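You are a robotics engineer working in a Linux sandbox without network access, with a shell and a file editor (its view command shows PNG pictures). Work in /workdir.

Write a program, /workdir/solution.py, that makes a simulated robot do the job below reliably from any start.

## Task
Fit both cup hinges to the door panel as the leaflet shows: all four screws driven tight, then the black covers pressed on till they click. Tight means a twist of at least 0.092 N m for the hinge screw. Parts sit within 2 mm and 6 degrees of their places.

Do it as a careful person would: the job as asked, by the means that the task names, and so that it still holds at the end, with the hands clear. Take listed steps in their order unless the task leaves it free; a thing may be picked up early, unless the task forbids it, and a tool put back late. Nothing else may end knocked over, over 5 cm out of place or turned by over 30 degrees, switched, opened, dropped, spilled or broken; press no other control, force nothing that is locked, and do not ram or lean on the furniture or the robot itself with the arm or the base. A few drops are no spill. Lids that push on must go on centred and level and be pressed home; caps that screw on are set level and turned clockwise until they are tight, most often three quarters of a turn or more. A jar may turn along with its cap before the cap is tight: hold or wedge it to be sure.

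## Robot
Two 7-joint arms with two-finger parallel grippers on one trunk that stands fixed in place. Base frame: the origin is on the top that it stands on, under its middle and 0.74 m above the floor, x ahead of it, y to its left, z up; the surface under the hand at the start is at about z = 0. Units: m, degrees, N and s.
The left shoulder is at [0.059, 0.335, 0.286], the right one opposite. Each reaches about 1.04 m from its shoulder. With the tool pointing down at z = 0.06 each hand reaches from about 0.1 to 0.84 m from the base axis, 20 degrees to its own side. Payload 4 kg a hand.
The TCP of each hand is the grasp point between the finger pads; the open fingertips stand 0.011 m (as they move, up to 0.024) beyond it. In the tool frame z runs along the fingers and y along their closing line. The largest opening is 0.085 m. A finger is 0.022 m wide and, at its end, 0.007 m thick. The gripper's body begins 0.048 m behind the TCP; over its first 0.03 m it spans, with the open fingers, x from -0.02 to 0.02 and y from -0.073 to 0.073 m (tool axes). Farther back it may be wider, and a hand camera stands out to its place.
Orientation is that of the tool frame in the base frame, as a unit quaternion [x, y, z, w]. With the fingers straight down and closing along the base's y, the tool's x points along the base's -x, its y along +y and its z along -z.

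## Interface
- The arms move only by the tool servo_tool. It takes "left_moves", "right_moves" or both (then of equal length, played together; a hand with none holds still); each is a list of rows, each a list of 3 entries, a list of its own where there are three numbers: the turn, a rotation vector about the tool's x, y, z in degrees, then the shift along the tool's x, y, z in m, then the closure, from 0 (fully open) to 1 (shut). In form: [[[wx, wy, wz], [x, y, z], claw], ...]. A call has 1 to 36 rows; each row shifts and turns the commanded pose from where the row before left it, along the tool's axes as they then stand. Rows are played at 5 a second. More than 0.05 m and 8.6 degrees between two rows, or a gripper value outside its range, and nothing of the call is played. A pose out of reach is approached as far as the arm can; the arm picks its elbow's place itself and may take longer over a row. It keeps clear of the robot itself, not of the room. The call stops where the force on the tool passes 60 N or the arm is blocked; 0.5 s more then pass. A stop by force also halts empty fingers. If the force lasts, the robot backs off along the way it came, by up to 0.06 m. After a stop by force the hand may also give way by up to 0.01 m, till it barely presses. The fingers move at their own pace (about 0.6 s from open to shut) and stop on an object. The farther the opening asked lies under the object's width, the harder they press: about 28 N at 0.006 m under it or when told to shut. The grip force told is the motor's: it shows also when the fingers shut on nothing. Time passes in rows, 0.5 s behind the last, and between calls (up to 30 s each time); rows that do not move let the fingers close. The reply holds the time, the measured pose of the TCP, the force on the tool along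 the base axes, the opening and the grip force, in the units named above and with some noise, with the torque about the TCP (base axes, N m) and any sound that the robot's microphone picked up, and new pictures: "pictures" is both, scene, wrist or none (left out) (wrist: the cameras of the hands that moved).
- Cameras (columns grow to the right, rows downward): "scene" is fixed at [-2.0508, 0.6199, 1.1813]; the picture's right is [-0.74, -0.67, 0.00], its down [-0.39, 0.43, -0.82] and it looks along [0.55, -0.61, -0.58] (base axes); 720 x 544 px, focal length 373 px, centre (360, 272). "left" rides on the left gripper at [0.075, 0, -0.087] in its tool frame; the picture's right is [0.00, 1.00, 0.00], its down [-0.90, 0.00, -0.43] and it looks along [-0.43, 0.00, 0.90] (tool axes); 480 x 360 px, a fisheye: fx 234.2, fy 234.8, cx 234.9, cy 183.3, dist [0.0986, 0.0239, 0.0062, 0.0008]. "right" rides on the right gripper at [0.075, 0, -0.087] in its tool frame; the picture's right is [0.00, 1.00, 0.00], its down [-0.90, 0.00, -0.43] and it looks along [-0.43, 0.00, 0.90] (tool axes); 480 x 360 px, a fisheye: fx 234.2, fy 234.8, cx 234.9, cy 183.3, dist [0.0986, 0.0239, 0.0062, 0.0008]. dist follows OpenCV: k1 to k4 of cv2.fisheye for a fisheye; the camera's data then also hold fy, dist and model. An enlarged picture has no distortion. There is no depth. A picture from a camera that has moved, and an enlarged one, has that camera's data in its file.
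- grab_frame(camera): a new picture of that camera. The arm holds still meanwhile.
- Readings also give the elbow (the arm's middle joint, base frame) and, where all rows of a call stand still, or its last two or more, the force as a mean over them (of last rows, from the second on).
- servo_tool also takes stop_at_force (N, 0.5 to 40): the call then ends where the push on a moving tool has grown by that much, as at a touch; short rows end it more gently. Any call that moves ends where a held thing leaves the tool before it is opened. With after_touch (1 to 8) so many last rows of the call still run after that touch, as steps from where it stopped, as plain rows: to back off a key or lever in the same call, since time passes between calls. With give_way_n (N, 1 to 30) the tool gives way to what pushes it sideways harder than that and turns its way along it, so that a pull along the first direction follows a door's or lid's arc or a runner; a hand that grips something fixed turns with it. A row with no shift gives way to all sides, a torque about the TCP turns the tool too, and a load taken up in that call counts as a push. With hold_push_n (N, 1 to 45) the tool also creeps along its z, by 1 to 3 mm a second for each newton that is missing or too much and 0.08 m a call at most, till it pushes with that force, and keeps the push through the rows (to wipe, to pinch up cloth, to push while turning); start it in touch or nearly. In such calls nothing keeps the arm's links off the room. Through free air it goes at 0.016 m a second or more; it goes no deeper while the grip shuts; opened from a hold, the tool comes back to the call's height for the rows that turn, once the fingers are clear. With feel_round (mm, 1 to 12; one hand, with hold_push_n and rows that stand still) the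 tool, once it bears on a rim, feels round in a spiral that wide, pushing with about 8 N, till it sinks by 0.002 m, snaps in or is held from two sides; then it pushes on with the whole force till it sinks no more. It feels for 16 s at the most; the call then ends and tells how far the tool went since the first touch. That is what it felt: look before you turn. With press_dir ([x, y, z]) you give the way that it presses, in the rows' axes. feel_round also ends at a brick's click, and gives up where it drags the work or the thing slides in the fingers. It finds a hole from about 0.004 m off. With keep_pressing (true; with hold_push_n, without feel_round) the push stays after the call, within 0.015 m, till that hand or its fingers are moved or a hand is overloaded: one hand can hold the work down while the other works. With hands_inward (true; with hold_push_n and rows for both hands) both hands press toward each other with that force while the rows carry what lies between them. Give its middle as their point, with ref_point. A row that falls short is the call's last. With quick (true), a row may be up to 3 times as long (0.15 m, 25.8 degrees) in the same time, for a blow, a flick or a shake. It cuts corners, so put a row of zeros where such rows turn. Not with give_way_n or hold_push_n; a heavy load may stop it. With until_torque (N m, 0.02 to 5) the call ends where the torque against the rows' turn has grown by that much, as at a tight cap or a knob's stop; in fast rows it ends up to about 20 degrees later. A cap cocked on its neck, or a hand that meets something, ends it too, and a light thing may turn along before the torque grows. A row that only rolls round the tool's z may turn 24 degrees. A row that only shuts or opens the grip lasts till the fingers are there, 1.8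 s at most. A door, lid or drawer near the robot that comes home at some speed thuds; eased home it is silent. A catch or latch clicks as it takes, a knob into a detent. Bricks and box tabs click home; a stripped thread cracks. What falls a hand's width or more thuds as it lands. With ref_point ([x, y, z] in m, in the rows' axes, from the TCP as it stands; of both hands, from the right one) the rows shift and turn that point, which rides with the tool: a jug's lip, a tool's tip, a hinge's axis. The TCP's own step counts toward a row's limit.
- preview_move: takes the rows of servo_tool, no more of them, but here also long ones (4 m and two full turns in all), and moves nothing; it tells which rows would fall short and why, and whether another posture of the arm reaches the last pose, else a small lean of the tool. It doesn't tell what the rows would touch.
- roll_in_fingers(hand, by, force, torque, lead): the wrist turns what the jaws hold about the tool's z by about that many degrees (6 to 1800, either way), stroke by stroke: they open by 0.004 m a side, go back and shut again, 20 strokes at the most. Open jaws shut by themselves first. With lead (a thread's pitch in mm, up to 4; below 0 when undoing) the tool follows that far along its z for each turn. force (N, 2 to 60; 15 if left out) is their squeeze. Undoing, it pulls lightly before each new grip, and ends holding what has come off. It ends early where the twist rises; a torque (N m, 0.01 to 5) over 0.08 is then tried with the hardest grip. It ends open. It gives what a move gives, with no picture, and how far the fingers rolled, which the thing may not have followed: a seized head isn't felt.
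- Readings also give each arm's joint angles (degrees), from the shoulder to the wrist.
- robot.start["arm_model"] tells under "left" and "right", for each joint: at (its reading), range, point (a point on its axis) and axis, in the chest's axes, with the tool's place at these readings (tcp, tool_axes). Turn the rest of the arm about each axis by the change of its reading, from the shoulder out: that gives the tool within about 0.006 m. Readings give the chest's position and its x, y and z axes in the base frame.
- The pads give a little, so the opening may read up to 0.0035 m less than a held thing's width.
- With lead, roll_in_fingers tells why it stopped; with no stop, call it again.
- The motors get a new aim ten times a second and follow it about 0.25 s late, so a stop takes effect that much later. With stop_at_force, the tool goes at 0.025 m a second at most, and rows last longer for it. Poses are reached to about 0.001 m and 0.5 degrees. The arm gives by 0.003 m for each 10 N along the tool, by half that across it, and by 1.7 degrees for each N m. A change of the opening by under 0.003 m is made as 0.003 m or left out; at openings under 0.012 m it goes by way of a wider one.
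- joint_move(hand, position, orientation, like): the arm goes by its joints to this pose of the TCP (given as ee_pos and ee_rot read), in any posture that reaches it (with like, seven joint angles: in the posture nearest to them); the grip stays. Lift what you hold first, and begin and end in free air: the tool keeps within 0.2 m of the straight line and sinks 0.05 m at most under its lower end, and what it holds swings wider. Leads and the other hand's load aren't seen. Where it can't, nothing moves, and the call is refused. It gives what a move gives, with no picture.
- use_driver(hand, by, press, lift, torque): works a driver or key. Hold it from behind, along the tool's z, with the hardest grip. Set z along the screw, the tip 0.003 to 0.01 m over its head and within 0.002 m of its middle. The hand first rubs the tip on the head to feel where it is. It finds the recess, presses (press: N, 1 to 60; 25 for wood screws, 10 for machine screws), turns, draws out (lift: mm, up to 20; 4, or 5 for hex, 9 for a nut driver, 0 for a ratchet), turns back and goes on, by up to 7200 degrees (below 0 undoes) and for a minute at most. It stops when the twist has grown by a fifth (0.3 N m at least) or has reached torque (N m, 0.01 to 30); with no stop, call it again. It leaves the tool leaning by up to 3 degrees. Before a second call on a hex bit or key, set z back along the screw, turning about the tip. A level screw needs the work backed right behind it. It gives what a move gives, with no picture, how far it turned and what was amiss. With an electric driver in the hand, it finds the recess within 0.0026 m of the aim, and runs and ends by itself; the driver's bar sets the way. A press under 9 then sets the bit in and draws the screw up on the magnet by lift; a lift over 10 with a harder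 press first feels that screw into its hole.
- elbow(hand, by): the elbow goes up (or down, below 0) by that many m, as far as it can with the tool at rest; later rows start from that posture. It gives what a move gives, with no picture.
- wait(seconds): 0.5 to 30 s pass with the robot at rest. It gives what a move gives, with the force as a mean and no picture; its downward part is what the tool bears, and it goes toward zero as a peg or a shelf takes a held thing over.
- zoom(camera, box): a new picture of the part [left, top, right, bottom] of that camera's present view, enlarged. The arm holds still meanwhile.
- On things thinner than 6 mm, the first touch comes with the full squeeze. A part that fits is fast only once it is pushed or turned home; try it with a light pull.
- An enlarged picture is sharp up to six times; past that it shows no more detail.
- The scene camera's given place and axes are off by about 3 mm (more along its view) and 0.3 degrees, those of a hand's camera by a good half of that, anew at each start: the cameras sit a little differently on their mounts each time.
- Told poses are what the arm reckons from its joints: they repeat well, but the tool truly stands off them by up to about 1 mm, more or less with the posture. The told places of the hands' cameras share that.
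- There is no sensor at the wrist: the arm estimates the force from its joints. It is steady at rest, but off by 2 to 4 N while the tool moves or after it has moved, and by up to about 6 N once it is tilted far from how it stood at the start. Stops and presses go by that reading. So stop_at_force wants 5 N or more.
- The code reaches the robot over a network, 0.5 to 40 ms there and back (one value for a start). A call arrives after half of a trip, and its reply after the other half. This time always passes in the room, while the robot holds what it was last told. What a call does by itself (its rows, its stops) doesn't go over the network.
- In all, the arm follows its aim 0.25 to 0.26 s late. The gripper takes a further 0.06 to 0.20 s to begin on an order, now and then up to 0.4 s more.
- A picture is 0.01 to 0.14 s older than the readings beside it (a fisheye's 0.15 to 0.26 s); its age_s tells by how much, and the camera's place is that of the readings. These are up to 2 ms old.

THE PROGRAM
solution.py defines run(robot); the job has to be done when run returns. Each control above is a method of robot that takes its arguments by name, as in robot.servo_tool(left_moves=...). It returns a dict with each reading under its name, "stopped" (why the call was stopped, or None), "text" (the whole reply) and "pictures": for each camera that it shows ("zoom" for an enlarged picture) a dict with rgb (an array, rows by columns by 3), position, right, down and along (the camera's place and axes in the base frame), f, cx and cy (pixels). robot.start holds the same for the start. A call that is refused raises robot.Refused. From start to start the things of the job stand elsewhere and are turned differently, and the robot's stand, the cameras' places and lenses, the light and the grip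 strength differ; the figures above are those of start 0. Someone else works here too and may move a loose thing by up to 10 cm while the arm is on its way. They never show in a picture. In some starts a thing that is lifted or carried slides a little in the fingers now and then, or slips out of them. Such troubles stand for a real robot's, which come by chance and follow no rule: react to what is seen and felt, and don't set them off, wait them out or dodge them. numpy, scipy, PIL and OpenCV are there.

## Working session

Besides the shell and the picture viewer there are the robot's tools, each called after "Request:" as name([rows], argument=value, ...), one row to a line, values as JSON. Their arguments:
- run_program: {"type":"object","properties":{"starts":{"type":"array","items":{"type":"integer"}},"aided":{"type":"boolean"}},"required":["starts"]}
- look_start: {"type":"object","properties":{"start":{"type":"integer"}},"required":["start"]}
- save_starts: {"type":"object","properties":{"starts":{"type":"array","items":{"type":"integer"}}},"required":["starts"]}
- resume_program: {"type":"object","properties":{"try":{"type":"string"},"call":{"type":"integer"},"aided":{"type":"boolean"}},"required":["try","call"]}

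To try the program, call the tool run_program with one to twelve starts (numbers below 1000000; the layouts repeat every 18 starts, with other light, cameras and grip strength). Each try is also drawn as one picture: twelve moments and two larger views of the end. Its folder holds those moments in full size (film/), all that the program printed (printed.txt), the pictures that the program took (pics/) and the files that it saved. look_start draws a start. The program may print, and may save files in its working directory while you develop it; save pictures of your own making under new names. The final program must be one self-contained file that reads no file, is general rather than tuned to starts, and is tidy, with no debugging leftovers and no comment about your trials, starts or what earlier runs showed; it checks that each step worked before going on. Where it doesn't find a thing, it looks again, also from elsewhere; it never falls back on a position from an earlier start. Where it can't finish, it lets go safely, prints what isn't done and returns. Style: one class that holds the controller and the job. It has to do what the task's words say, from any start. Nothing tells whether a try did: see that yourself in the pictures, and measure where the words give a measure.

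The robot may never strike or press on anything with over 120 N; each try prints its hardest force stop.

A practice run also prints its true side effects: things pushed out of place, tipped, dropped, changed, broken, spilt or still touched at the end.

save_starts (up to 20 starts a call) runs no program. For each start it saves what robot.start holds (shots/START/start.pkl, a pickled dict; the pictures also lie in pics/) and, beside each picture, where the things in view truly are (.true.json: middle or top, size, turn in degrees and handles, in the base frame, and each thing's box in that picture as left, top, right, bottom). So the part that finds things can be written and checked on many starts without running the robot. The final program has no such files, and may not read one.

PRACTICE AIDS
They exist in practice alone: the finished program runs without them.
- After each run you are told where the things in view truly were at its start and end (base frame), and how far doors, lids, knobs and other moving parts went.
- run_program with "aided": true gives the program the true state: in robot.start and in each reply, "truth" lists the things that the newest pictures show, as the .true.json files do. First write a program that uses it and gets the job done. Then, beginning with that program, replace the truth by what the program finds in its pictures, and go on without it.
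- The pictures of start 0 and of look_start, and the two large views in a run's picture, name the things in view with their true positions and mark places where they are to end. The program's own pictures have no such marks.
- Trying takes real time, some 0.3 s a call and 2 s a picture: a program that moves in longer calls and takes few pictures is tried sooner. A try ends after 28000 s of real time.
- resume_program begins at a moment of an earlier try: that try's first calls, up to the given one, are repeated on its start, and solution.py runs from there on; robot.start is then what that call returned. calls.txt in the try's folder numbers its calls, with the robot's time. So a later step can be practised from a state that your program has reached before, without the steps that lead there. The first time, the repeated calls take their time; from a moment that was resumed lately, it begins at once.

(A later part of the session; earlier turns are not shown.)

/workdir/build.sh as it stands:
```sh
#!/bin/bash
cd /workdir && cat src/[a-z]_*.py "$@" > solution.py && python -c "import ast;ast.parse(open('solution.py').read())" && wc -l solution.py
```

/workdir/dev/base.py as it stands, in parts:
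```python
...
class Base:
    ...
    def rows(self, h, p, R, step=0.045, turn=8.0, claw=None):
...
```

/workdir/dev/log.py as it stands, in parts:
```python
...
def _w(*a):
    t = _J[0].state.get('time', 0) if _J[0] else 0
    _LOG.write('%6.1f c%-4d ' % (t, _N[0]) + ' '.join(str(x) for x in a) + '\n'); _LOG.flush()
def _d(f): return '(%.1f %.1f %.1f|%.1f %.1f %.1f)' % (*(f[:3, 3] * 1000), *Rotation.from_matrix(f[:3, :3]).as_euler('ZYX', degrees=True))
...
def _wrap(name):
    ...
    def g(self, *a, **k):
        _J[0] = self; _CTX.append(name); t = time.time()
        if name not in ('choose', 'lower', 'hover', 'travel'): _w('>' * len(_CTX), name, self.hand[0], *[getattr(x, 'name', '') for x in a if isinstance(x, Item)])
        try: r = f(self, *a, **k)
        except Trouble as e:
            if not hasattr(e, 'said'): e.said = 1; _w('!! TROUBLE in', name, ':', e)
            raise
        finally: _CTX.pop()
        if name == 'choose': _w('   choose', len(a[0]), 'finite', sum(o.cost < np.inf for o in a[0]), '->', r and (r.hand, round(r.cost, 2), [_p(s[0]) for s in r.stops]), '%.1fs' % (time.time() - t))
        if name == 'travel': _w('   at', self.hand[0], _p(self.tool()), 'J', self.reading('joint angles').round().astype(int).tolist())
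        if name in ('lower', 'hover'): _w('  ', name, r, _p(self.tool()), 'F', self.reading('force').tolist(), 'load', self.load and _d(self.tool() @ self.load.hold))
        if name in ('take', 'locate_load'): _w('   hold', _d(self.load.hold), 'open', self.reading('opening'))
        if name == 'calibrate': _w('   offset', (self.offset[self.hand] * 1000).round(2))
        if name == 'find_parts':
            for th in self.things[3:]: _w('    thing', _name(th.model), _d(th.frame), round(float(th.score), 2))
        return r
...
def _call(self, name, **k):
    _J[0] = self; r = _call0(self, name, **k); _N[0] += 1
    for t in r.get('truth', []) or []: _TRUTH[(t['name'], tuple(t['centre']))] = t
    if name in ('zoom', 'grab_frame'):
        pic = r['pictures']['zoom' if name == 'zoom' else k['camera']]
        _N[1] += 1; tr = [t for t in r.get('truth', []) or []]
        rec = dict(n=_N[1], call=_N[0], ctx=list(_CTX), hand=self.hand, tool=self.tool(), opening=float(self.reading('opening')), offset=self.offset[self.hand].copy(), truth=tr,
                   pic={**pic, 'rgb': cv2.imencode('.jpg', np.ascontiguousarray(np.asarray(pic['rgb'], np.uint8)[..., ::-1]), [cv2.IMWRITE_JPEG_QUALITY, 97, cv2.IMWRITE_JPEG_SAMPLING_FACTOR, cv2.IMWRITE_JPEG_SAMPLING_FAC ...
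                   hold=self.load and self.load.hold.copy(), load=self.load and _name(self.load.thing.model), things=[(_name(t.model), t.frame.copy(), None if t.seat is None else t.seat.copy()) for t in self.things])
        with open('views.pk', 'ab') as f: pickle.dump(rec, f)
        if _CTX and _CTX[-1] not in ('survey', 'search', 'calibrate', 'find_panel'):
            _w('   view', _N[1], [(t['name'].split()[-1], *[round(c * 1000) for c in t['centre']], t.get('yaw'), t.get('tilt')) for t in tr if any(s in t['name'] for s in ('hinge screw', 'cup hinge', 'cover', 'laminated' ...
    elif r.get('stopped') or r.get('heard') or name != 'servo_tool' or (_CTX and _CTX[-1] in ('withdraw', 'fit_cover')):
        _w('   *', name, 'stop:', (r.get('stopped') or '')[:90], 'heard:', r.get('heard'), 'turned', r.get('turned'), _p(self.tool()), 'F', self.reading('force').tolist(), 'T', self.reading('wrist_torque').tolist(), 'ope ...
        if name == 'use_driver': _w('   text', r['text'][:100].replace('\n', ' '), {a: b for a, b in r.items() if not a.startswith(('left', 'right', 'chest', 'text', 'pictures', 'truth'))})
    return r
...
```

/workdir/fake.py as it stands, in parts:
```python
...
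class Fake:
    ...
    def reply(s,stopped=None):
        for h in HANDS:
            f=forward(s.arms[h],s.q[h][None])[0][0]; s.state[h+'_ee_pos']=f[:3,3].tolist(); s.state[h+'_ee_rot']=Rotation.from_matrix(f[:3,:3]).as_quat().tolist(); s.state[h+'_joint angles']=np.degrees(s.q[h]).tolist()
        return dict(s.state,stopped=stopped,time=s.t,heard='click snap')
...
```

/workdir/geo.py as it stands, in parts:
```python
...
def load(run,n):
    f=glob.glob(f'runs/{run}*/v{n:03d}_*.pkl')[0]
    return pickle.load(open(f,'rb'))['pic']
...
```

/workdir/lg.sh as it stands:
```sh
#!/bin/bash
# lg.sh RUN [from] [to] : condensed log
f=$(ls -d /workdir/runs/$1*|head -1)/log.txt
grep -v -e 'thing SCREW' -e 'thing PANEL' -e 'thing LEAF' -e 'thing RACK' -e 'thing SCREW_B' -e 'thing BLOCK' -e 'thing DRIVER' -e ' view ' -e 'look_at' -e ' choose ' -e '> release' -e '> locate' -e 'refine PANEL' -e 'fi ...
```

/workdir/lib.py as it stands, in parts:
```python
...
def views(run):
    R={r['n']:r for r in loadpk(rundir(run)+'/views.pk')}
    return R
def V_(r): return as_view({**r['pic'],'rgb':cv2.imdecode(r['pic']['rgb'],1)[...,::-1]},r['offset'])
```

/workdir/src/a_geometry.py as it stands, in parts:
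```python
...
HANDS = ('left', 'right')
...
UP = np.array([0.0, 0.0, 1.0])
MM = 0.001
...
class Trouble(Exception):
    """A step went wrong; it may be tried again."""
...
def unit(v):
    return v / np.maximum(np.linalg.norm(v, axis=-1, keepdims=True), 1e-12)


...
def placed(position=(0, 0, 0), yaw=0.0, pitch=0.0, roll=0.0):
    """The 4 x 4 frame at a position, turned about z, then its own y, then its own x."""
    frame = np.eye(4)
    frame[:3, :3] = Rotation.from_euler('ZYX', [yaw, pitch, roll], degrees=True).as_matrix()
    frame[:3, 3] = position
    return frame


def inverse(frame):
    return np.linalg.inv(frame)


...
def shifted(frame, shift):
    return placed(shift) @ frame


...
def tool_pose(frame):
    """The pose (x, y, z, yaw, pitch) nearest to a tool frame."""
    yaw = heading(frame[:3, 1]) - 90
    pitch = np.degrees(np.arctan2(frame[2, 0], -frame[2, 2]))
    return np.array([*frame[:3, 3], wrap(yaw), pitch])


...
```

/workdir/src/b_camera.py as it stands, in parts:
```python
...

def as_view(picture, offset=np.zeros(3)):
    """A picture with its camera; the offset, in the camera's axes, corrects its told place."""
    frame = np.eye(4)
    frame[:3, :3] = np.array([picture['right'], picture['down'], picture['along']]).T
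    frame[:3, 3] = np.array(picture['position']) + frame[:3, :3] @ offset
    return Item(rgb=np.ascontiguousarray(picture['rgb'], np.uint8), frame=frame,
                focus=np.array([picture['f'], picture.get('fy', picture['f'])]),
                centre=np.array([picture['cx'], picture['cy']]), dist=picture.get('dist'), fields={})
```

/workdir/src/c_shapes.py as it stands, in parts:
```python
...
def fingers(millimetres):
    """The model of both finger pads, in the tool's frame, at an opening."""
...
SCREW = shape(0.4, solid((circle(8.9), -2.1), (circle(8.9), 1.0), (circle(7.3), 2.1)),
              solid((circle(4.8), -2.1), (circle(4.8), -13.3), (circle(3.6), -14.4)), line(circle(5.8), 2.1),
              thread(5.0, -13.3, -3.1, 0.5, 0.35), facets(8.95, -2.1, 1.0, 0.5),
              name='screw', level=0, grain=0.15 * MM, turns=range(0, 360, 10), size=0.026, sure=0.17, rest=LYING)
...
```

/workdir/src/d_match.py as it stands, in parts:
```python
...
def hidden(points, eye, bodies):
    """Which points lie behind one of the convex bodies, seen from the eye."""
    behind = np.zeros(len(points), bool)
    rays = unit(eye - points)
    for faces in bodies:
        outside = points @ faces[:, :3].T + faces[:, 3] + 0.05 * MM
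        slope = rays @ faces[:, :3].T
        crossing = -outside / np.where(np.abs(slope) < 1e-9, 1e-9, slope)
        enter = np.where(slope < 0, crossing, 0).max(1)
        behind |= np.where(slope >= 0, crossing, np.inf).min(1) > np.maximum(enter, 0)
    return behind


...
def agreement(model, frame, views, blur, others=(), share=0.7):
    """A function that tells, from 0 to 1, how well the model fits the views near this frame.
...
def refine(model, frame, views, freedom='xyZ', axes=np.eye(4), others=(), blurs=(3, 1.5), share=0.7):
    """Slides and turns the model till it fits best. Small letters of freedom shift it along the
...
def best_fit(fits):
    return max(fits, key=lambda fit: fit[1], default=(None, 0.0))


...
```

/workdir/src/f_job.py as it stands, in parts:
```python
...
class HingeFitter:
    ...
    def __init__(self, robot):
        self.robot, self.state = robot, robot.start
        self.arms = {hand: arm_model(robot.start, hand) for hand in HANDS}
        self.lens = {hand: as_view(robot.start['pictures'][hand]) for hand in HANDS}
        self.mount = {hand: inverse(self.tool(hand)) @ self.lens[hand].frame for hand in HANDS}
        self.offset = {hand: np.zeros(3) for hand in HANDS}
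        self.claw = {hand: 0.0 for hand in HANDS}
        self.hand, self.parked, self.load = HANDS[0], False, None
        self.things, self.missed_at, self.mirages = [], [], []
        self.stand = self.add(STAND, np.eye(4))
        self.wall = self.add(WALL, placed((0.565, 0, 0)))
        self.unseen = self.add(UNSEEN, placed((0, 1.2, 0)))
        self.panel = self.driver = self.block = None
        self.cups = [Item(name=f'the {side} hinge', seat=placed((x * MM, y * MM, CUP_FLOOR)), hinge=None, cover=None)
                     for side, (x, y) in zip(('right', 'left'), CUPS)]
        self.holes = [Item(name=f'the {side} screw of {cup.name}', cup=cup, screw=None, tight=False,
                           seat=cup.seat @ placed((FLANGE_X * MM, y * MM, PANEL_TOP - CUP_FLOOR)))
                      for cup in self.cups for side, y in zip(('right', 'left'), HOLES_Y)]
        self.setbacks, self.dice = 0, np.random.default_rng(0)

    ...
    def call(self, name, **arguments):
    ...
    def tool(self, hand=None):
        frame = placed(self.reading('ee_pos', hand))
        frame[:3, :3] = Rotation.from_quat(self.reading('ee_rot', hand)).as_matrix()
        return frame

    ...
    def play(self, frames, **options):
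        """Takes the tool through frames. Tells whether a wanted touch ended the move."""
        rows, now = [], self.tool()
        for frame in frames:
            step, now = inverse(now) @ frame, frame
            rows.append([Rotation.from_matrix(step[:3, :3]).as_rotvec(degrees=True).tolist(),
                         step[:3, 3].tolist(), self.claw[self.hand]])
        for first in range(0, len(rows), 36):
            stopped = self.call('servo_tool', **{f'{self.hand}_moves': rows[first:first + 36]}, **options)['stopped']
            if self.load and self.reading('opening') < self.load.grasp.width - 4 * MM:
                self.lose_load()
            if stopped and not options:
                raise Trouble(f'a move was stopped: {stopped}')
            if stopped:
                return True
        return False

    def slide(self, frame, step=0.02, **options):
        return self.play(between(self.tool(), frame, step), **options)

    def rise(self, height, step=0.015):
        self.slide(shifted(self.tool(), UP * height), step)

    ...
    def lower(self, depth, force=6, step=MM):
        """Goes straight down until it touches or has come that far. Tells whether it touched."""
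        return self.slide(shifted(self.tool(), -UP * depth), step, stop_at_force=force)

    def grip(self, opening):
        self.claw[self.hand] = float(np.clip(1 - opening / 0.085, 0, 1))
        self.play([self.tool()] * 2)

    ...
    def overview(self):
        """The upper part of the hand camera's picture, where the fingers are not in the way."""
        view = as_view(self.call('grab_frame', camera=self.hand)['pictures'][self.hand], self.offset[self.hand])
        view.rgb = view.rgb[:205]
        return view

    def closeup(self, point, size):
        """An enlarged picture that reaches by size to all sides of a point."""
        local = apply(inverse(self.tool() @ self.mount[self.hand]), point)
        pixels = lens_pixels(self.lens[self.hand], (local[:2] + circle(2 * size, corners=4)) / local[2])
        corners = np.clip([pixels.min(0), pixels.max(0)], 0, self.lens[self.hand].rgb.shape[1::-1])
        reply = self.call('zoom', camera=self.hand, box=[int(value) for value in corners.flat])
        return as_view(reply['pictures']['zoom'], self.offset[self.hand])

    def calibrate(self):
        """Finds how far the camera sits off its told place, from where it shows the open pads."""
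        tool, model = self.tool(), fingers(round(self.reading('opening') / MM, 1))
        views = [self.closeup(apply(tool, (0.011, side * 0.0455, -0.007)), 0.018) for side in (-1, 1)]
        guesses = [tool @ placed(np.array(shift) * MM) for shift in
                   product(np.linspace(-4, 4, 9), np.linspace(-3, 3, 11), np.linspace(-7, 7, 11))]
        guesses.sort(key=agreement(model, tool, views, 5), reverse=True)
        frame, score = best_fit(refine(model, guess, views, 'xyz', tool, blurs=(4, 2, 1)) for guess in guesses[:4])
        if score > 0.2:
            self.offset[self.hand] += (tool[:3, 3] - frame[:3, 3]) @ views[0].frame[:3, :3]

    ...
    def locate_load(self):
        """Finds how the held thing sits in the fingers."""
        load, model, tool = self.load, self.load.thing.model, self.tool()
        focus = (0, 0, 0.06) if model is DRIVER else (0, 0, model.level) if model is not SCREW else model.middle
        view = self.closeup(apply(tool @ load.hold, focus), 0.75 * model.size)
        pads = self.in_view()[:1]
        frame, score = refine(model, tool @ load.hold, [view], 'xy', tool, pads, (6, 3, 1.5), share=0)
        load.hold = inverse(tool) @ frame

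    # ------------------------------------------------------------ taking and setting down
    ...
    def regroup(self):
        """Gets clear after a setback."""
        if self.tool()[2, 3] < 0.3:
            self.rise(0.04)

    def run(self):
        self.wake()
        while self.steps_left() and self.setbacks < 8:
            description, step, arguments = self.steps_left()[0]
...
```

```bash
cd /workdir && python - <<'E'
import re
def sub(path,a,b,n=1):
    s=open(path).read(); assert s.count(a)>=1,(path,a); open(path,'w').write(s.replace(a,b) if n==0 else s.replace(a,b,n))
sub('src/d_match.py','''    rays = unit(eye - points)
    for faces in bodies:
        outside = points @ faces[:, :3].T + faces[:, 3] + 0.05 * MM
        slope = rays @ faces[:, :3].T
        crossing = -outside / np.where(np.abs(slope) < 1e-9, 1e-9, slope)
        enter = np.where(slope < 0, crossing, 0).max(1)
        behind |= np.where(slope >= 0, crossing, np.inf).min(1) > np.maximum(enter, 0)
''','''    for faces in bodies:
        outside = points @ faces[:, :3].T + faces[:, 3] + 0.05 * MM
        slope = (eye - points) @ faces[:, :3].T
        crossing = -outside / np.where(np.abs(slope) < 1e-9, 1e-9, slope)
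        enter, leave = np.where(slope < 0, crossing, 0).max(1), np.where(slope >= 0, crossing, 1).min(1)
        behind |= np.minimum(leave, 1) > np.maximum(enter, 0)
''')
sub('src/b_camera.py','''def as_view(picture, offset=np.zeros(3)):
    """A picture with its camera; the offset, in the camera's axes, corrects its told place."""
    frame = np.eye(4)
    frame[:3, :3] = np.array([picture['right'], picture['down'], picture['along']]).T
    frame[:3, 3] = np.array(picture['position']) + frame[:3, :3] @ offset
''','''def told_camera(picture):
    frame = placed(picture['position'])
    frame[:3, :3] = np.array([picture['right'], picture['down'], picture['along']]).T
    return frame


def as_view(picture, frame):
    """A picture with its lens and the frame of its camera."""
''')
f='src/f_job.py'
sub(f,'''        self.lens = {hand: as_view(robot.start['pictures'][hand]) for hand in HANDS}
        self.mount = {hand: inverse(self.tool(hand)) @ self.lens[hand].frame for hand in HANDS}
        self.offset = {hand: np.zeros(3) for hand in HANDS}
''','''        self.lens = {hand: as_view(robot.start['pictures'][hand], np.eye(4)) for hand in HANDS}
        self.mount = {hand: inverse(self.tool(hand)) @ told_camera(robot.start['pictures'][hand]) for hand in HANDS}
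''')
sub(f,'''        for frame in frames:
            step, now''','''        for frame in [*frames, frames[-1], frames[-1]]:
            step, now''')
sub(f,'''        return self.slide(shifted(self.tool(), -UP * depth), step, stop_at_force=force)
''','''        touched = self.slide(shifted(self.tool(), -UP * depth), step, stop_at_force=force)
        return touched
''')
sub(f,"self.play([self.tool()] * 2)","self.play([self.tool()])")
sub(f,'''        view = as_view(self.call('grab_frame', camera=self.hand)['pictures'][self.hand], self.offset[self.hand])
''','''        picture = self.call('grab_frame', camera=self.hand)['pictures'][self.hand]
        view = as_view(picture, self.tool() @ self.mount[self.hand])
''')
sub(f,"return as_view(reply['pictures']['zoom'], self.offset[self.hand])","return as_view(reply['pictures']['zoom'], self.tool() @ self.mount[self.hand])")
sub(f,"self.offset[self.hand] += (tool[:3, 3] - frame[:3, 3]) @ views[0].frame[:3, :3]","self.mount[self.hand] = inverse(frame) @ views[0].frame")
sub(f,'''        frame, score = refine(model, tool @ load.hold, [view], 'xy', tool, pads, (6, 3, 1.5), share=0)
        load.hold = inverse(tool) @ frame
''','''        level, frame = placed(yaw=tool_pose(tool)[3]), tool @ load.hold
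        guesses = [shifted(frame, -UP * drop * MM) for drop in np.arange(-3, 4 if model is SCREW else 20, 0.5)]
        guesses.sort(key=agreement(model, frame, [view], 3, pads, 0), reverse=True)
        frame, score = best_fit(refine(model, guess, [view], 'yzX' if model is SCREW else 'xyzXY', level, pads, (3, 1.5), 0)
                                for guess in guesses[:3])
        load.hold = inverse(tool) @ frame
''')
sub(f,'''            if stopped and not options:
                raise Trouble(f'a move was stopped: {stopped}')
            if stopped:
                return True
        return False''','''            if stopped and not options:
                raise Trouble(f'a move was stopped: {stopped}')
            if stopped:
                return True
        return False''')
sub(f,'''        if self.tool()[2, 3] < 0.3:
            self.rise(0.04)
''','''        try:
            if self.tool()[2, 3] < 0.3:
                self.rise(0.04)
        except Trouble:
            pass
''')
sub('dev/log.py',"if name == 'calibrate': _w('   offset', (self.offset[self.hand] * 1000).round(2))","if name == 'calibrate': _w('   mount', _d(self.mount[self.hand]))")
sub('dev/log.py',"offset=self.offset[self.hand].copy()","cam=self.tool() @ self.mount[self.hand]")
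sub('lib.py',"[...,::-1]},r['offset'])","[...,::-1]},r['cam'] if 'cam' in r else told_camera(r['pic'])@placed(r['offset']))")
E
./build.sh dev/log.py
```

```text
1529 solution.py
```

Request:
run_program(starts=[36,37,39,40,42,44], aided=true)

```text
start 36: the program ran to its end; ended at 1241 s after 641 calls; force stops 0; side effects: none; picture: runs/020_start36/film.png
truly, at the start (base frame, m): laminated door panel middle [0.305, 0.115, 0.009], turned -90.0 degrees; cup hinge middle [0.303, -0.138, 0.038], turned 154.0 degrees; cup hinge middle [0.408, -0.087, 0.038], turned -86.0 degrees; hinge screw middle [0.193, -0.195, 0.004], turned 51.0 degrees; hinge cover middle [0.49, -0.203, 0.005], turned 146.0 degrees; door hinges leaflet middle [0.556, 0.133, 0.133], turned -92.0 degrees; plywood drawer bottom middle [0.422, -0.32, 0.084], turned -90.0 degrees; long divider middle [0.389, -0.32, 0.032], turned -90.0 degrees; long divider middle [0.353, -0.32, 0.032], turned -90.0 degrees; short divider middle [0.317, -0.32, 0.032], turned -90.0 degrees; divider rack middle [0.335, -0.32, 0.013], turned -90.0 degrees; electric cross screwdriver middle [0.38, 0.332, 0.159], turned 0.0 degrees; short divider middle [0.281, -0.32, 0.032], turned -90.0 degrees; way bar (green end pushed in: it drives in; red: o middle [0.38, 0.327, 0.108], slid to 0.005 (shut -0.005, open 0.005); short divider middle [0.245, -0.32, 0.032], turned -90.0 degrees; electric cross screwdriver shaft middle [0.38, 0.333, 0.055], turned to -0.0 degrees (shut 0.0, open 360.0)
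truly, at the end (base frame, m): laminated door panel middle [0.308, 0.116, 0.009], turned -91.0 degrees; cup hinge middle [0.386, 0.2, 0.044], turned -90.0 degrees; cup hinge middle [0.384, 0.03, 0.044], turned -91.0 degrees; hinge screw middle [0.375, 0.052, 0.015], turned 96.0 degrees; hinge screw middle [0.377, 0.222, 0.015], turned 137.0 degrees; hinge cover middle [0.098, -0.13, 0.005], turned 176.0 degrees; hinge cover middle [0.49, -0.203, 0.005], turned 146.0 degrees; oak drawer front middle [0.189, -0.565, 0.031], turned -90.0 degrees; left drawer side middle [0.331, -0.73, 0.031], turned -92.0 degrees; electric cross screwdriver middle [0.381, 0.332, 0.159], turned 0.0 degrees; cross screwdriver middle [0.3, 0.413, 0.015], turned 0.0 degrees; way bar (green end pushed in: it drives in; red: o middle [0.381, 0.328, 0.108], slid to 0.005 (shut -0.005, open 0.005); dovetailed drawer leaflet middle [0.589, -0.64, 0.133], turned -90.0 degrees; electric cross screwdriver shaft middle [0.38, 0.333, 0.055], turned to -10880.6 degrees (shut 0.0, open 360.0); plywood drawer bottom middle [0.422, -0.32, 0.084], turned -90.0 degrees; short divider middle [0.281, -0.32, 0.032], turned -90.0 degrees
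truly, parts that move: way bar (green end pushed in: it drives in; red: o slides from -5 (shut) to 5 (open) mm: 5 at the start, 5 to 5 on the way, 5 at the end; electric cross screwdriver shaft turns from 0 (shut) to 360 (open) degrees: -0 at the start, -10880.6 to -0 on the way, -10880.6 at the end
Trying to set the right screw of the right hinge: a screw is not where it was seen.
Trying to set the right screw of the right hinge: a screw is not where it was seen.
Trying to set the left screw of the right hinge: the arm fell short of its goal.
Trying to set the left screw of the right hinge: the arm fell short of its goal.
Trying to tighten the right screw of the left hinge: the screw was not driven home.
Trying to tighten the right screw of the left hinge: the screw was not driven home.
Trying to tighten the right screw of the left hinge: the screw was not driven home.
Trying to tighten the right screw of the left hinge: the screw was not driven home.
Trying to tighten the right screw of the left hinge: the screw was not driven home.
Trying to tighten the right screw of the left hinge: the screw was not driven home.
Trying to press the cover on the right hinge: no way to take the cover was found.
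Trying to press the cover on the right hinge: no way to take the cover was found.
Trying to press the cover on the right hinge: no way to take the cover was found.
Trying to press the cover on the right hinge: no way to take the cover was found.
Trying to press the cover on the right hinge: no way to take the cover was found.
Trying to press the cover on the right hinge: no way to take the cover was found.
Trying to press the cover on the right hinge: no way to take the cover was found.
Trying to press the cover on the right hinge: no way to take the cover was found.
Not done: press the cover on the right hinge.
Not done: press the cover on the left hinge.
sim 1240.9 real 1169 calls [641, 117]

start 37: the program ran to its end; ended at 838 s after 489 calls; force stops 0; side effects: hg screw is still touched; picture: runs/020_start37/film.png
truly, at the start (base frame, m): laminated door panel middle [0.401, 0.049, 0.009], turned -91.0 degrees; cup hinge middle [0.108, 0.019, 0.038], turned -170.0 degrees; cup hinge middle [0.194, -0.11, 0.038], turned -120.0 degrees; hinge screw middle [0.171, 0.201, 0.004], turned -62.0 degrees; hinge screw middle [0.289, -0.13, 0.003], turned 123.0 degrees; hinge screw middle [0.268, 0.178, 0.003], turned -166.0 degrees; hinge screw middle [0.248, -0.134, 0.003], turned -145.0 degrees; hinge cover middle [0.375, -0.2, 0.005], turned 109.0 degrees; hinge cover middle [0.425, -0.199, 0.005], turned 88.0 degrees; plywood drawer bottom middle [0.472, -0.37, 0.084], turned -90.0 degrees; electric cross screwdriver middle [0.43, 0.282, 0.159], turned 0.0 degrees; long divider middle [0.439, -0.37, 0.032], turned -90.0 degrees; long divider middle [0.403, -0.37, 0.032], turned -90.0 degrees; way bar (green end pushed in: it drives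 in; red: o middle [0.43, 0.277, 0.108], slid to 0.005 (shut -0.005, open 0.005); short divider middle [0.367, -0.37, 0.032], turned -90.0 degrees; door hinges leaflet middle [0.616, 0.047, 0.133], turned -90.0 degrees
truly, at the end (base frame, m): laminated door panel middle [0.417, 0.058, 0.009], turned -92.0 degrees; cup hinge middle [0.491, 0.141, 0.05], turned -87.0 degrees; cup hinge middle [0.493, -0.03, 0.044], turned -93.0 degrees; hinge screw middle [0.488, 0.118, 0.025], turned 129.0 degrees; hinge screw middle [0.264, 0.626, 0.324], turned 38.0 degrees; hinge cover middle [0.375, -0.2, 0.005], turned 109.0 degrees; hinge cover middle [0.425, -0.199, 0.005], turned 88.0 degrees; oak drawer front middle [0.239, -0.615, 0.031], turned -90.0 degrees; left drawer side middle [0.381, -0.78, 0.031], turned -92.0 degrees; short divider middle [0.295, -0.37, 0.032], turned -90.0 degrees; short divider middle [0.331, -0.37, 0.032], turned -90.0 degrees; short divider middle [0.367, -0.37, 0.032], turned -90.0 degrees; plywood drawer bottom middle [0.472, -0.37, 0.084], turned -90.0 degrees; electric cross screwdriver middle [0.43, 0.282, 0.159], turned 0.0 degrees; long divider middle [0.403, -0.37, 0.032], turned -90.0 degrees; cross screwdriver middle [0.35, 0.363, 0.015], turned 0.0 degrees
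truly, parts that move: way bar (green end pushed in: it drives in; red: o slides from -5 (shut) to 5 (open) mm: 5 at the start, 5 to 5 on the way, 5 at the end; electric cross screwdriver shaft turns from 0 (shut) to 360 (open) degrees: -0 at the start, -0 to -0 on the way, -0 at the end
Trying to set the left screw of the right hinge: the screw lies otherwise than it seemed.
Trying to set the left screw of the right hinge: the screw lies otherwise than it seemed.
Trying to set the left screw of the right hinge: a screw is not where it was seen.
Trying to set the right screw of the left hinge: a screw is not where it was seen.
Trying to set the right screw of the left hinge: no way to take the screw was found.
Trying to set the right screw of the left hinge: the screw did not go into its hole.
Trying to set the right screw of the left hinge: the screw slipped out of the fingers.
Trying to set the right screw of the left hinge: a screw is not where it was seen.
Trying to set the right screw of the left hinge: the panel is not where it was seen.
Trying to set the right screw of the left hinge: the panel is not where it was seen.
Trying to set the right screw of the left hinge: the panel is not where it was seen.
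Not done: set the right screw of the left hinge.
Not done: set the left screw of the left hinge.
Not done: tighten the right screw of the right hinge.
Not done: tighten the left screw of the right hinge.
Not done: tighten the right screw of the left hinge.
Not done: tighten the left screw of the left hinge.
Not done: press the cover on the right hinge.
Not done: press the cover on the left hinge.
sim 837.8 real 783 calls [489, 104]

start 39: the program ran to its end; ended at 498 s after 368 calls; force stops 0; side effects: none; picture: runs/020_start39/film.png
truly, at the start (base frame, m): laminated door panel middle [0.391, 0.069, 0.009], turned -99.0 degrees; cup hinge middle [0.209, -0.101, 0.038], turned 69.0 degrees; cup hinge middle [0.531, -0.186, 0.038], turned -11.0 degrees; hinge screw middle [0.253, -0.166, 0.003], turned 67.0 degrees; hinge screw middle [0.14, 0.162, 0.003], turned 138.0 degrees; hinge screw middle [0.131, 0.045, 0.004], turned -82.0 degrees; hinge screw middle [0.295, 0.269, 0.004], turned 50.0 degrees; hinge cover middle [0.082, 0.077, 0.005], turned -77.0 degrees; hinge cover middle [0.201, -0.223, 0.005], turned -124.0 degrees; electric cross screwdriver middle [0.43, 0.282, 0.159], turned 0.0 degrees; plywood drawer bottom middle [0.472, -0.37, 0.084], turned -90.0 degrees; way bar (green end pushed in: it drives in; red: o middle [0.43, 0.277, 0.108], slid to 0.005 (shut -0.005, open 0.005); long divider middle [0.439, -0.37, 0.032], turned -90.0 degrees; long divider middle [0.403, -0.37, 0.032], turned -90.0 degrees; electric cross screwdriver shaft middle [0.43, 0.283, 0.055], turned to -0.0 degrees (shut 0.0, open 360.0); short divider middle [0.367, -0.37, 0.032], turned -90.0 degrees
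truly, at the end (base frame, m): laminated door panel middle [0.391, 0.069, 0.009], turned -99.0 degrees; cup hinge middle [0.181, -0.121, 0.017], turned 139.0 degrees; cup hinge middle [0.456, -0.027, 0.044], turned -99.0 degrees; hinge screw middle [0.253, -0.166, 0.003], turned 67.0 degrees; hinge screw middle [0.14, 0.162, 0.003], turned 138.0 degrees; hinge screw middle [0.131, 0.045, 0.004], turned -82.0 degrees; hinge screw middle [0.295, 0.269, 0.004], turned 50.0 degrees; hinge cover middle [0.082, 0.077, 0.005], turned -77.0 degrees; hinge cover middle [0.201, -0.223, 0.005], turned -124.0 degrees; oak drawer front middle [0.239, -0.615, 0.031], turned -90.0 degrees; left drawer side middle [0.381, -0.78, 0.031], turned -92.0 degrees; short divider middle [0.295, -0.37, 0.032], turned -90.0 degrees; short divider middle [0.331, -0.37, 0.032], turned -90.0 degrees; short divider middle [0.367, -0.37, 0.032], turned -90.0 degrees; electric cross screwdriver middle [0.43, 0.282, 0.159], turned 0.0 degrees; plywood drawer bottom middle [0.472, -0.37, 0.084], turned -90.0 degrees
truly, parts that move: way bar (green end pushed in: it drives in; red: o slides from -5 (shut) to 5 (open) mm: 5 at the start, 5 to 5 on the way, 5 at the end; electric cross screwdriver shaft turns from 0 (shut) to 360 (open) degrees: -0 at the start, -0 to -0 on the way, -0 at the end
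Trying to fit the right hinge: the hinge did not go into its cup.
Trying to fit the left hinge: the hinge slipped out of the fingers.
Trying to fit the left hinge: no loose hinge was found.
Trying to fit the left hinge: no loose hinge was found.
Trying to fit the left hinge: no loose hinge was found.
Trying to fit the left hinge: no loose hinge was found.
Trying to fit the left hinge: no loose hinge was found.
Trying to fit the left hinge: no loose hinge was found.
Trying to fit the left hinge: no loose hinge was found.
Not done: fit the left hinge.
Not done: set the right screw of the right hinge.
Not done: set the left screw of the right hinge.
Not done: set the right screw of the left hinge.
Not done: set the left screw of the left hinge.
Not done: tighten the right screw of the right hinge.
Not done: tighten the left screw of the right hinge.
Not done: tighten the right screw of the left hinge.
Not done: tighten the left screw of the left hinge.
Not done: press the cover on the right hinge.
Not done: press the cover on the left hinge.
sim 498.4 real 566 calls [368, 182]

start 40: the program ran to its end; ended at 488 s after 327 calls; force stops 0; side effects: hg screw is still touched; picture: runs/020_start40/film.png
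truly, at the start (base frame, m): laminated door panel middle [0.341, 0.177, 0.009], turned -88.0 degrees; cup hinge middle [0.085, -0.13, 0.038], turned -148.0 degrees; cup hinge middle [0.203, -0.132, 0.038], turned 159.0 degrees; hinge screw middle [0.445, -0.011, 0.003], turned 73.0 degrees; hinge screw middle [0.168, 0.036, 0.003], turned 176.0 degrees; hinge screw middle [0.116, 0.084, 0.004], turned -178.0 degrees; hinge screw middle [0.209, -0.082, 0.003], turned -155.0 degrees; hinge cover middle [0.302, -0.064, 0.005], turned 174.0 degrees; hinge cover middle [0.342, -0.128, 0.005], turned 19.0 degrees; electric cross screwdriver middle [0.43, 0.382, 0.159], turned 0.0 degrees; way bar (green end pushed in: it drives in; red: o middle [0.43, 0.377, 0.108], slid to 0.005 (shut -0.005, open 0.005); door hinges leaflet middle [0.581, 0.108, 0.133], turned -88.0 degrees; plywood drawer bottom middle [0.472, -0.27, 0.084], turned -90.0 degrees; electric cross screwdriver shaft middle [0.43, 0.383, 0.055], turned to -0.0 degrees (shut 0.0, open 360.0); tool block middle [0.43, 0.383, 0.035], turned 0.0 degrees; long divider middle [0.439, -0.27, 0.032], turned -90.0 degrees
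truly, at the end (base frame, m): laminated door panel middle [0.339, 0.149, 0.009], turned -79.0 degrees; cup hinge middle [0.434, 0.081, 0.045], turned -80.0 degrees; cup hinge middle [0.4, 0.247, 0.044], turned -79.0 degrees; hinge screw middle [0.445, -0.011, 0.003], turned 73.0 degrees; hinge screw middle [0.426, 0.056, 0.025], turned -161.0 degrees; hinge screw middle [0.116, 0.084, 0.004], turned -178.0 degrees; hinge screw middle [0.261, -0.625, 0.32], turned -84.0 degrees; hinge cover middle [0.302, -0.064, 0.005], turned 174.0 degrees; hinge cover middle [0.342, -0.128, 0.005], turned 19.0 degrees; oak drawer front middle [0.239, -0.515, 0.031], turned -90.0 degrees; left drawer side middle [0.381, -0.68, 0.031], turned -92.0 degrees; electric cross screwdriver middle [0.43, 0.382, 0.159], turned 0.0 degrees; cross screwdriver middle [0.35, 0.463, 0.015], turned 0.0 degrees; way bar (green end pushed in: it drives in; red: o middle [0.43, 0.377, 0.108], slid to 0.005 (shut -0.005, open 0.005); tool block middle [0.43, 0.383, 0.035], turned 0.0 degrees
truly, parts that move: way bar (green end pushed in: it drives in; red: o slides from -5 (shut) to 5 (open) mm: 5 at the start, 5 to 5 on the way, 5 at the end; electric cross screwdriver shaft turns from 0 (shut) to 360 (open) degrees: -0 at the start, -0 to -0 on the way, -0 at the end
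Trying to fit the left hinge: the hinge did not go into its cup.
Trying to fit the left hinge: the panel is not where it was seen.
Trying to set the left screw of the right hinge: the screw did not go into its hole.
Trying to set the left screw of the right hinge: the panel is not where it was seen.
Trying to set the left screw of the right hinge: no way to bring the screw was found.
Trying to set the left screw of the right hinge: no way to bring the screw was found.
Trying to set the left screw of the right hinge: no way to bring the screw was found.
Trying to set the left screw of the right hinge: no way to bring the screw was found.
Trying to set the left screw of the right hinge: no way to bring the screw was found.
Trying to set the left screw of the right hinge: no way to bring the screw was found.
Not done: set the left screw of the right hinge.
Not done: set the right screw of the left hinge.
Not done: set the left screw of the left hinge.
Not done: tighten the right screw of the right hinge.
Not done: tighten the left screw of the right hinge.
Not done: tighten the right screw of the left hinge.
Not done: tighten the left screw of the left hinge.
Not done: press the cover on the right hinge.
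Not done: press the cover on the left hinge.
sim 487.9 real 481 calls [327, 61]

start 42: the program ran to its end; ended at 512 s after 275 calls; force stops 0; side effects: none; picture: runs/020_start42/film.png
truly, at the start (base frame, m): laminated door panel middle [0.355, 0.065, 0.009], turned -86.0 degrees; cup hinge middle [0.53, -0.207, 0.038], turned 61.0 degrees; cup hinge middle [0.427, -0.214, 0.038], turned -16.0 degrees; hinge screw middle [0.121, -0.012, 0.003], turned -81.0 degrees; hinge screw middle [0.11, 0.125, 0.003], turned 150.0 degrees; hinge screw middle [0.257, -0.143, 0.004], turned -20.0 degrees; hinge screw middle [0.371, -0.123, 0.003], turned 90.0 degrees; hinge cover middle [0.131, -0.156, 0.005], turned 28.0 degrees; hinge cover middle [0.34, -0.204, 0.005], turned 50.0 degrees; plywood drawer bottom middle [0.472, -0.37, 0.084], turned -90.0 degrees; long divider middle [0.439, -0.37, 0.032], turned -90.0 degrees; long divider middle [0.403, -0.37, 0.032], turned -90.0 degrees; short divider middle [0.367, -0.37, 0.032], turned -90.0 degrees; short divider middle [0.331, -0.37, 0.032], turned -90.0 degrees; divider rack middle [0.385, -0.37, 0.013], turned -90.0 degrees; door hinges leaflet middle [0.626, 0.071, 0.133], turned -89.0 degrees
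truly, at the end (base frame, m): laminated door panel middle [0.356, 0.064, 0.009], turned -85.0 degrees; cup hinge middle [0.441, -0.015, 0.044], turned -84.0 degrees; cup hinge middle [0.428, 0.155, 0.044], turned -84.0 degrees; hinge screw middle [0.371, -0.123, 0.003], turned 90.0 degrees; hinge cover middle [0.131, -0.156, 0.005], turned 28.0 degrees; hinge cover middle [0.34, -0.204, 0.005], turned 50.0 degrees; oak drawer front middle [0.239, -0.615, 0.031], turned -90.0 degrees; left drawer side middle [0.381, -0.78, 0.031], turned -92.0 degrees; short divider middle [0.295, -0.37, 0.032], turned -90.0 degrees; short divider middle [0.331, -0.37, 0.032], turned -90.0 degrees; short divider middle [0.367, -0.37, 0.032], turned -90.0 degrees; plywood drawer bottom middle [0.472, -0.37, 0.084], turned -90.0 degrees; electric cross screwdriver middle [0.43, 0.282, 0.159], turned 0.0 degrees; long divider middle [0.403, -0.37, 0.032], turned -90.0 degrees; divider rack middle [0.385, -0.37, 0.013], turned -90.0 degrees; long divider middle [0.439, -0.37, 0.032], turned -90.0 degrees
truly, parts that move: way bar (green end pushed in: it drives in; red: o slides from -5 (shut) to 5 (open) mm: 5 at the start, 5 to 5 on the way, 5 at the end; electric cross screwdriver shaft turns from 0 (shut) to 360 (open) degrees: -0 at the start, -0 to -0 on the way, -0 at the end
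Trying to set the right screw of the right hinge: a screw is not where it was seen.
Trying to set the right screw of the right hinge: a screw is not where it was seen.
Trying to set the right screw of the right hinge: the screw lies otherwise than it seemed.
Trying to set the right screw of the right hinge: the screw lies otherwise than it seemed.
Trying to set the left screw of the right hinge: the screw lies otherwise than it seemed.
Trying to set the left screw of the right hinge: the arm fell short of its goal.
Trying to set the left screw of the right hinge: the arm fell short of its goal.
Trying to set the left screw of the right hinge: the arm fell short of its goal.
Trying to set the left screw of the right hinge: the arm fell short of its goal.
Trying to set the left screw of the right hinge: the arm fell short of its goal.
Trying to set the left screw of the right hinge: the arm fell short of its goal.
Trying to set the left screw of the right hinge: the arm fell short of its goal.
Not done: set the left screw of the right hinge.
Not done: set the right screw of the left hinge.
Not done: set the left screw of the left hinge.
Not done: tighten the right screw of the right hinge.
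Not done: tighten the left screw of the right hinge.
Not done: tighten the right screw of the left hinge.
Not done: tighten the left screw of the left hinge.
Not done: press the cover on the right hinge.
Not done: press the cover on the left hinge.
sim 512.3 real 447 calls [275, 64]

start 44: the program ran to its end; ended at 1110 s after 644 calls; force stops 0; side effects: none; picture: runs/020_start44/film.png
truly, at the start (base frame, m): laminated door panel middle [0.297, 0.123, 0.009], turned -91.0 degrees; cup hinge middle [0.198, -0.105, 0.038], turned -174.0 degrees; cup hinge middle [0.12, -0.127, 0.038], turned -3.0 degrees; hinge screw middle [0.279, -0.091, 0.003], turned -80.0 degrees; hinge screw middle [0.093, 0.104, 0.003], turned -114.0 degrees; hinge screw middle [0.182, -0.169, 0.003], turned 145.0 degrees; hinge screw middle [0.448, -0.043, 0.003], turned 23.0 degrees; hinge cover middle [0.099, -0.064, 0.005], turned -17.0 degrees; hinge cover middle [0.337, -0.091, 0.005], turned 98.0 degrees; electric cross screwdriver middle [0.38, 0.332, 0.159], turned 0.0 degrees; way bar (green end pushed in: it drives in; red: o middle [0.38, 0.327, 0.108], slid to 0.005 (shut -0.005, open 0.005); plywood drawer bottom middle [0.422, -0.32, 0.084], turned -90.0 degrees; long divider middle [0.389, -0.32, 0.032], turned -90.0 degrees; long divider middle [0.353, -0.32, 0.032], turned -90.0 degrees; electric cross screwdriver shaft middle [0.38, 0.333, 0.055], turned to -0.0 degrees (shut 0.0, open 360.0); short divider middle [0.317, -0.32, 0.032], turned -90.0 degrees
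truly, at the end (base frame, m): laminated door panel middle [0.298, 0.121, 0.009], turned -90.0 degrees; cup hinge middle [0.375, 0.036, 0.044], turned -91.0 degrees; cup hinge middle [0.376, 0.206, 0.044], turned -90.0 degrees; hinge screw middle [0.367, 0.183, 0.015], turned 158.0 degrees; hinge screw middle [0.367, 0.228, 0.015], turned 129.0 degrees; hinge cover middle [0.367, 0.206, 0.023], turned -90.0 degrees; hinge cover middle [0.366, 0.036, 0.023], turned 89.0 degrees; oak drawer front middle [0.189, -0.565, 0.031], turned -90.0 degrees; left drawer side middle [0.331, -0.73, 0.031], turned -92.0 degrees; electric cross screwdriver middle [0.379, 0.334, 0.159], turned 0.0 degrees; way bar (green end pushed in: it drives in; red: o middle [0.379, 0.329, 0.109], slid to 0.005 (shut -0.005, open 0.005); cross screwdriver middle [0.3, 0.413, 0.015], turned 0.0 degrees; dovetailed drawer leaflet middle [0.589, -0.64, 0.133], turned -90.0 degrees; plywood drawer bottom middle [0.422, -0.32, 0.084], turned -90.0 degrees; tool block middle [0.38, 0.333, 0.035], turned 0.0 degrees; short divider middle [0.281, -0.32, 0.032], turned -90.0 degrees
truly, parts that move: way bar (green end pushed in: it drives in; red: o slides from -5 (shut) to 5 (open) mm: 5 at the start, 5 to 5 on the way, 5 at the end; electric cross screwdriver shaft turns from 0 (shut) to 360 (open) degrees: -0 at the start, -7468.2 to -0 on the way, -7468.2 at the end
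Trying to set the right screw of the right hinge: a screw is not where it was seen.
Trying to set the right screw of the right hinge: the screw lies otherwise than it seemed.
Trying to set the right screw of the right hinge: the screw lies otherwise than it seemed.
Trying to set the left screw of the right hinge: the screw lies otherwise than it seemed.
Trying to set the left screw of the right hinge: the screw lies otherwise than it seemed.
Trying to set the left screw of the right hinge: a screw is not where it was seen.
Trying to set the left screw of the right hinge: a screw is not where it was seen.
Trying to set the right screw of the left hinge: a screw is not where it was seen.
Trying to set the left screw of the left hinge: a screw is not where it was seen.
Trying to set the left screw of the left hinge: a screw is not where it was seen.
Trying to set the left screw of the left hinge: a screw is not where it was seen.
sim 1109.7 real 1060 calls [644, 125]
```

```bash
cd /workdir
for s in 44 36; do echo == $s; W=175 ./lg.sh 020_start$s | awk '/> stand_screw|> drive_screw|> fit_cover|> return_dr/{print} /use_driver|text/{print} /lower True|TROUBLE/{print}' | grep -v -e 'not where' -e otherwise -e text -e 'no way to take' | uniq -f3 | cut -c1-175 | head -48; done
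```

```text
== 44
 116.1 c73 lower True (383.6 37.5 77.5|-90 -1) F [-0.9, 0.7, 1.5] load (373.5 36.2 5.9|-0.5 0.1 -0.0)
 161.4 c106 lower True (386.0 206.1 76.8|89 1) F [-0.4, 1.5, 1.0] load (375.6 205.8 8.4|-0.7 -0.1 0.5)
 164.7 c110 > stand_screw l the right screw of the right hinge
 249.6 c164 lower True (363.7 -3.3 50.2|90 -25) F [-1.0, 0.1, 2.1] load (363.9 13.5 34.3|89.5 -0.2 0.1)
 263.6 c176 lower True (365.1 -3.2 50.4|89 -25) F [-0.3, -0.9, 2.1] load (365.4 13.5 34.4|89.4 0.2 -0.2)
 277.6 c187 lower True (364.9 -3.0 46.9|90 -25) F [-0.5, 0.3, 1.9] load (365.1 13.8 31.0|89.5 -0.2 0.1)
 282.1 c191 > stand_screw l the left screw of the right hinge
 408.6 c256 > stand_screw r the left screw of the right hinge
 519.3 c322 lower True (352.7 66.0 48.1|-30 -25) F [-0.2, 1.0, 2.4] load (366.8 57.6 31.3|-30.2 -0.2 0.0)
 524.0 c326 > stand_screw r the right screw of the left hinge
 581.0 c366 lower True (356.7 176.5 50.2|30 -17) F [-1.0, -0.3, 2.1] load (368.6 183.5 31.1|30.2 0.2 0.1)
 585.6 c370 > stand_screw r the left screw of the left hinge
 719.4 c456 lower True (358.0 233.2 51.8|-31 -9) F [-1.9, 0.2, 1.8] load (368.1 228.2 30.8|-30.5 0.2 0.0)
 724.1 c460 > drive_screw r the right screw of the right hinge
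 796.0 c485 * use_driver stop: the twist has grown heard: click turned 0.0 (366.9 13.5 220.2|30 1) F [-1.5, -0.2, -5.5] T [0.07, -0.15, 0.18] open 0.0424
 804.6 c491 > drive_screw l the left screw of the right hinge
 840.7 c501 * use_driver stop: the twist has grown heard: click turned 0.0 (367.2 58.6 220.1|30 1) F [-2.3, -0.1, -4.6] T [-0.27, -0.12, 0.06] open 0.042
 851.5 c507 > drive_screw l the right screw of the left hinge
 888.8 c519 * use_driver stop: the twist has grown heard: click turned 0.0 (365.1 183.2 224.9|31 0) F [-1.5, -0.3, -7.2] T [-0.28, -0.08, 0.22] open 0.042
 899.2 c525 > drive_screw l the left screw of the left hinge
 937.1 c537 * use_driver stop: the twist has grown heard: click turned 0.0 (363.9 226.3 224.7|31 -1) F [0.2, -0.1, -5.3] T [-0.28, -0.06, 0.23] open 0.042
 945.7 c543 > return_driver l
 968.7 c554 > fit_cover l the right hinge
1010.4 c583 lower True (365.5 35.7 39.6|-1 -1) F [0.2, 0.0, 1.6] load (365.3 35.8 20.6|-1.5 0.3 -0.1)
1021.8 c592 > fit_cover l the left hinge
1049.4 c605 lower True (288.4 31.5 45.4|180 0) F [-1.5, 0.6, 2.4] load (287.8 31.4 18.2|89.9 0.2 -0.0)
1089.7 c634 lower True (367.2 205.0 40.0|0 -1) F [-1.7, 0.2, -1.1] load (367.0 205.1 20.8|0.0 -0.2 0.2)
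== 36
 106.9 c71 lower True (392.6 30.2 77.3|-0 -0) F [1.8, -0.9, 0.6] load (382.3 30.3 7.4|-0.1 0.3 -0.3)
 152.7 c104 lower True (391.6 200.3 76.7|90 -0) F [1.7, 1.3, -0.9] load (381.9 200.1 5.9|-0.0 -0.2 -0.2)
 155.6 c108 > stand_screw l the right screw of the right hinge
 314.6 c199 lower True (359.9 8.6 49.9|0 -17) F [0.2, 1.5, 0.8] load (374.0 8.2 31.3|0.1 0.2 -0.0)
 319.0 c203 > stand_screw r the left screw of the right hinge
 358.9 c217 !! TROUBLE in travel : the arm fell short of its goal
 360.4 c218 > stand_screw l the left screw of the right hinge
 367.0 c222 !! TROUBLE in travel : the arm fell short of its goal
 368.6 c223 > stand_screw l the left screw of the right hinge
 459.0 c273 lower True (364.9 68.2 50.1|-59 -25) F [-0.4, 1.3, 3.0] load (373.8 53.8 34.4|-59.1 -0.2 -0.0)
 475.6 c286 lower True (365.7 67.8 46.9|-59 -25) F [0.0, 1.7, 3.2] load (374.5 53.5 31.0|-59.1 0.3 0.0)
 480.4 c290 > stand_screw r the right screw of the left hinge
 583.0 c359 lower True (361.4 178.2 50.7|2 -17) F [-0.2, 3.0, 0.9] load (375.6 179.1 31.6|2.2 -0.4 -0.2)
 587.6 c363 > stand_screw r the left screw of the left hinge
 667.9 c412 lower True (362.2 232.2 50.8|-30 -17) F [-0.4, 1.6, 1.1] load (374.4 224.7 31.7|-30.3 0.1 0.3)
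 672.7 c416 > drive_screw r the right screw of the right hinge
 752.4 c448 * use_driver stop: the twist has grown heard: click turned 0.0 (374.8 9.2 220.3|1 0) F [1.6, -0.3, -8.5] T [-0.17, 0.2, 0.11] open 0.0423
 761.4 c454 > drive_screw l the left screw of the right hinge
 793.1 c466 * use_driver stop: the twist has grown heard: click turned 0.0 (374.3 55.7 222.5|1 0) F [3.0, -0.2, -6.9] T [-0.03, 0.32, -0.03] open 0.042
 802.3 c472 > drive_screw l the right screw of the left hinge
 842.7 c488 * use_driver stop: the twist has grown heard: click turned 0.0 (371.7 180.9 222.4|33 -0) F [3.2, 0.6, -6.8] T [-0.24, 0.34, 0.08] open 0.042
 852.2 c494 !! TROUBLE in drive_screw : the screw was not driven home
 853.8 c495 > drive_screw l the right screw of the left hinge
 922.0 c504 * use_driver stop: the twist has grown heard: click, click turned 0.0 (374.2 178.4 222.5|33 -0) F [2.9, 2.0, -7.3] T [-0.47, 0.33, 0.12] open 0.042
 931.2 c510 !! TROUBLE in drive_screw : the screw was not driven home
 932.7 c511 > drive_screw l the right screw of the left hinge
 978.2 c529 * use_driver stop: the twist has grown heard: click turned 0.0 (371.1 176.0 227.2|32 -2) F [-0.6, 0.7, -7.2] T [-0.24, -0.27, 0.07] open 0.042
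 987.8 c535 !! TROUBLE in drive_screw : the screw was not driven home
 989.3 c536 > drive_screw l the right screw of the left hinge
1025.3 c553 * use_driver stop: the twist has grown heard: click turned 0.0 (373.0 178.5 227.2|61 -1) F [2.1, 0.3, -6.7] T [-0.33, 0.23, 0.08] open 0.042
1034.7 c559 !! TROUBLE in drive_screw : the screw was not driven home
1036.2 c560 > drive_screw l the right screw of the left hinge
1065.1 c568 * use_driver stop: the twist has grown heard: click, click turned 0.0 (374.9 179.7 227.0|62 -0) F [3.0, 0.7, -7.3] T [-0.32, 0.28, -0.07] open 0.042
1074.5 c574 !! TROUBLE in drive_screw : the screw was not driven home
1076.0 c575 > drive_screw l the right screw of the left hinge
1107.9 c588 * use_driver stop: the twist has grown heard: click turned 0.0 (372.2 177.2 226.9|2 -1) F [1.3, -0.4, -6.9] T [-0.1, -0.01, 0.06] open 0.042
1116.3 c594 !! TROUBLE in drive_screw : the screw was not driven home
1117.8 c595 > drive_screw l the right screw of the left hinge
1146.2 c603 * use_driver stop: the twist has grown heard: click, click turned 0.0 (372.4 174.9 226.7|92 -1) F [2.1, -0.1, -6.7] T [-0.12, 0.2, 0.1] open 0.042
1155.3 c609 > drive_screw l the left screw of the left hinge
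1189.6 c621 * use_driver stop: the twist has grown heard: click turned 0.0 (371.9 221.5 226.9|31 -2) F [3.6, 0.6, -6.2] T [-0.32, 0.3, 0.1] open 0.042
1198.6 c627 > return_driver l
1217.4 c637 lower True (382.6 333.4 211.9|180 -1) F [1.6, -2.3, -1.5] load (380.0 332.8 10.1|-0.1 0.1 0.1)
1220.9 c639 > fit_cover l the right hinge
```

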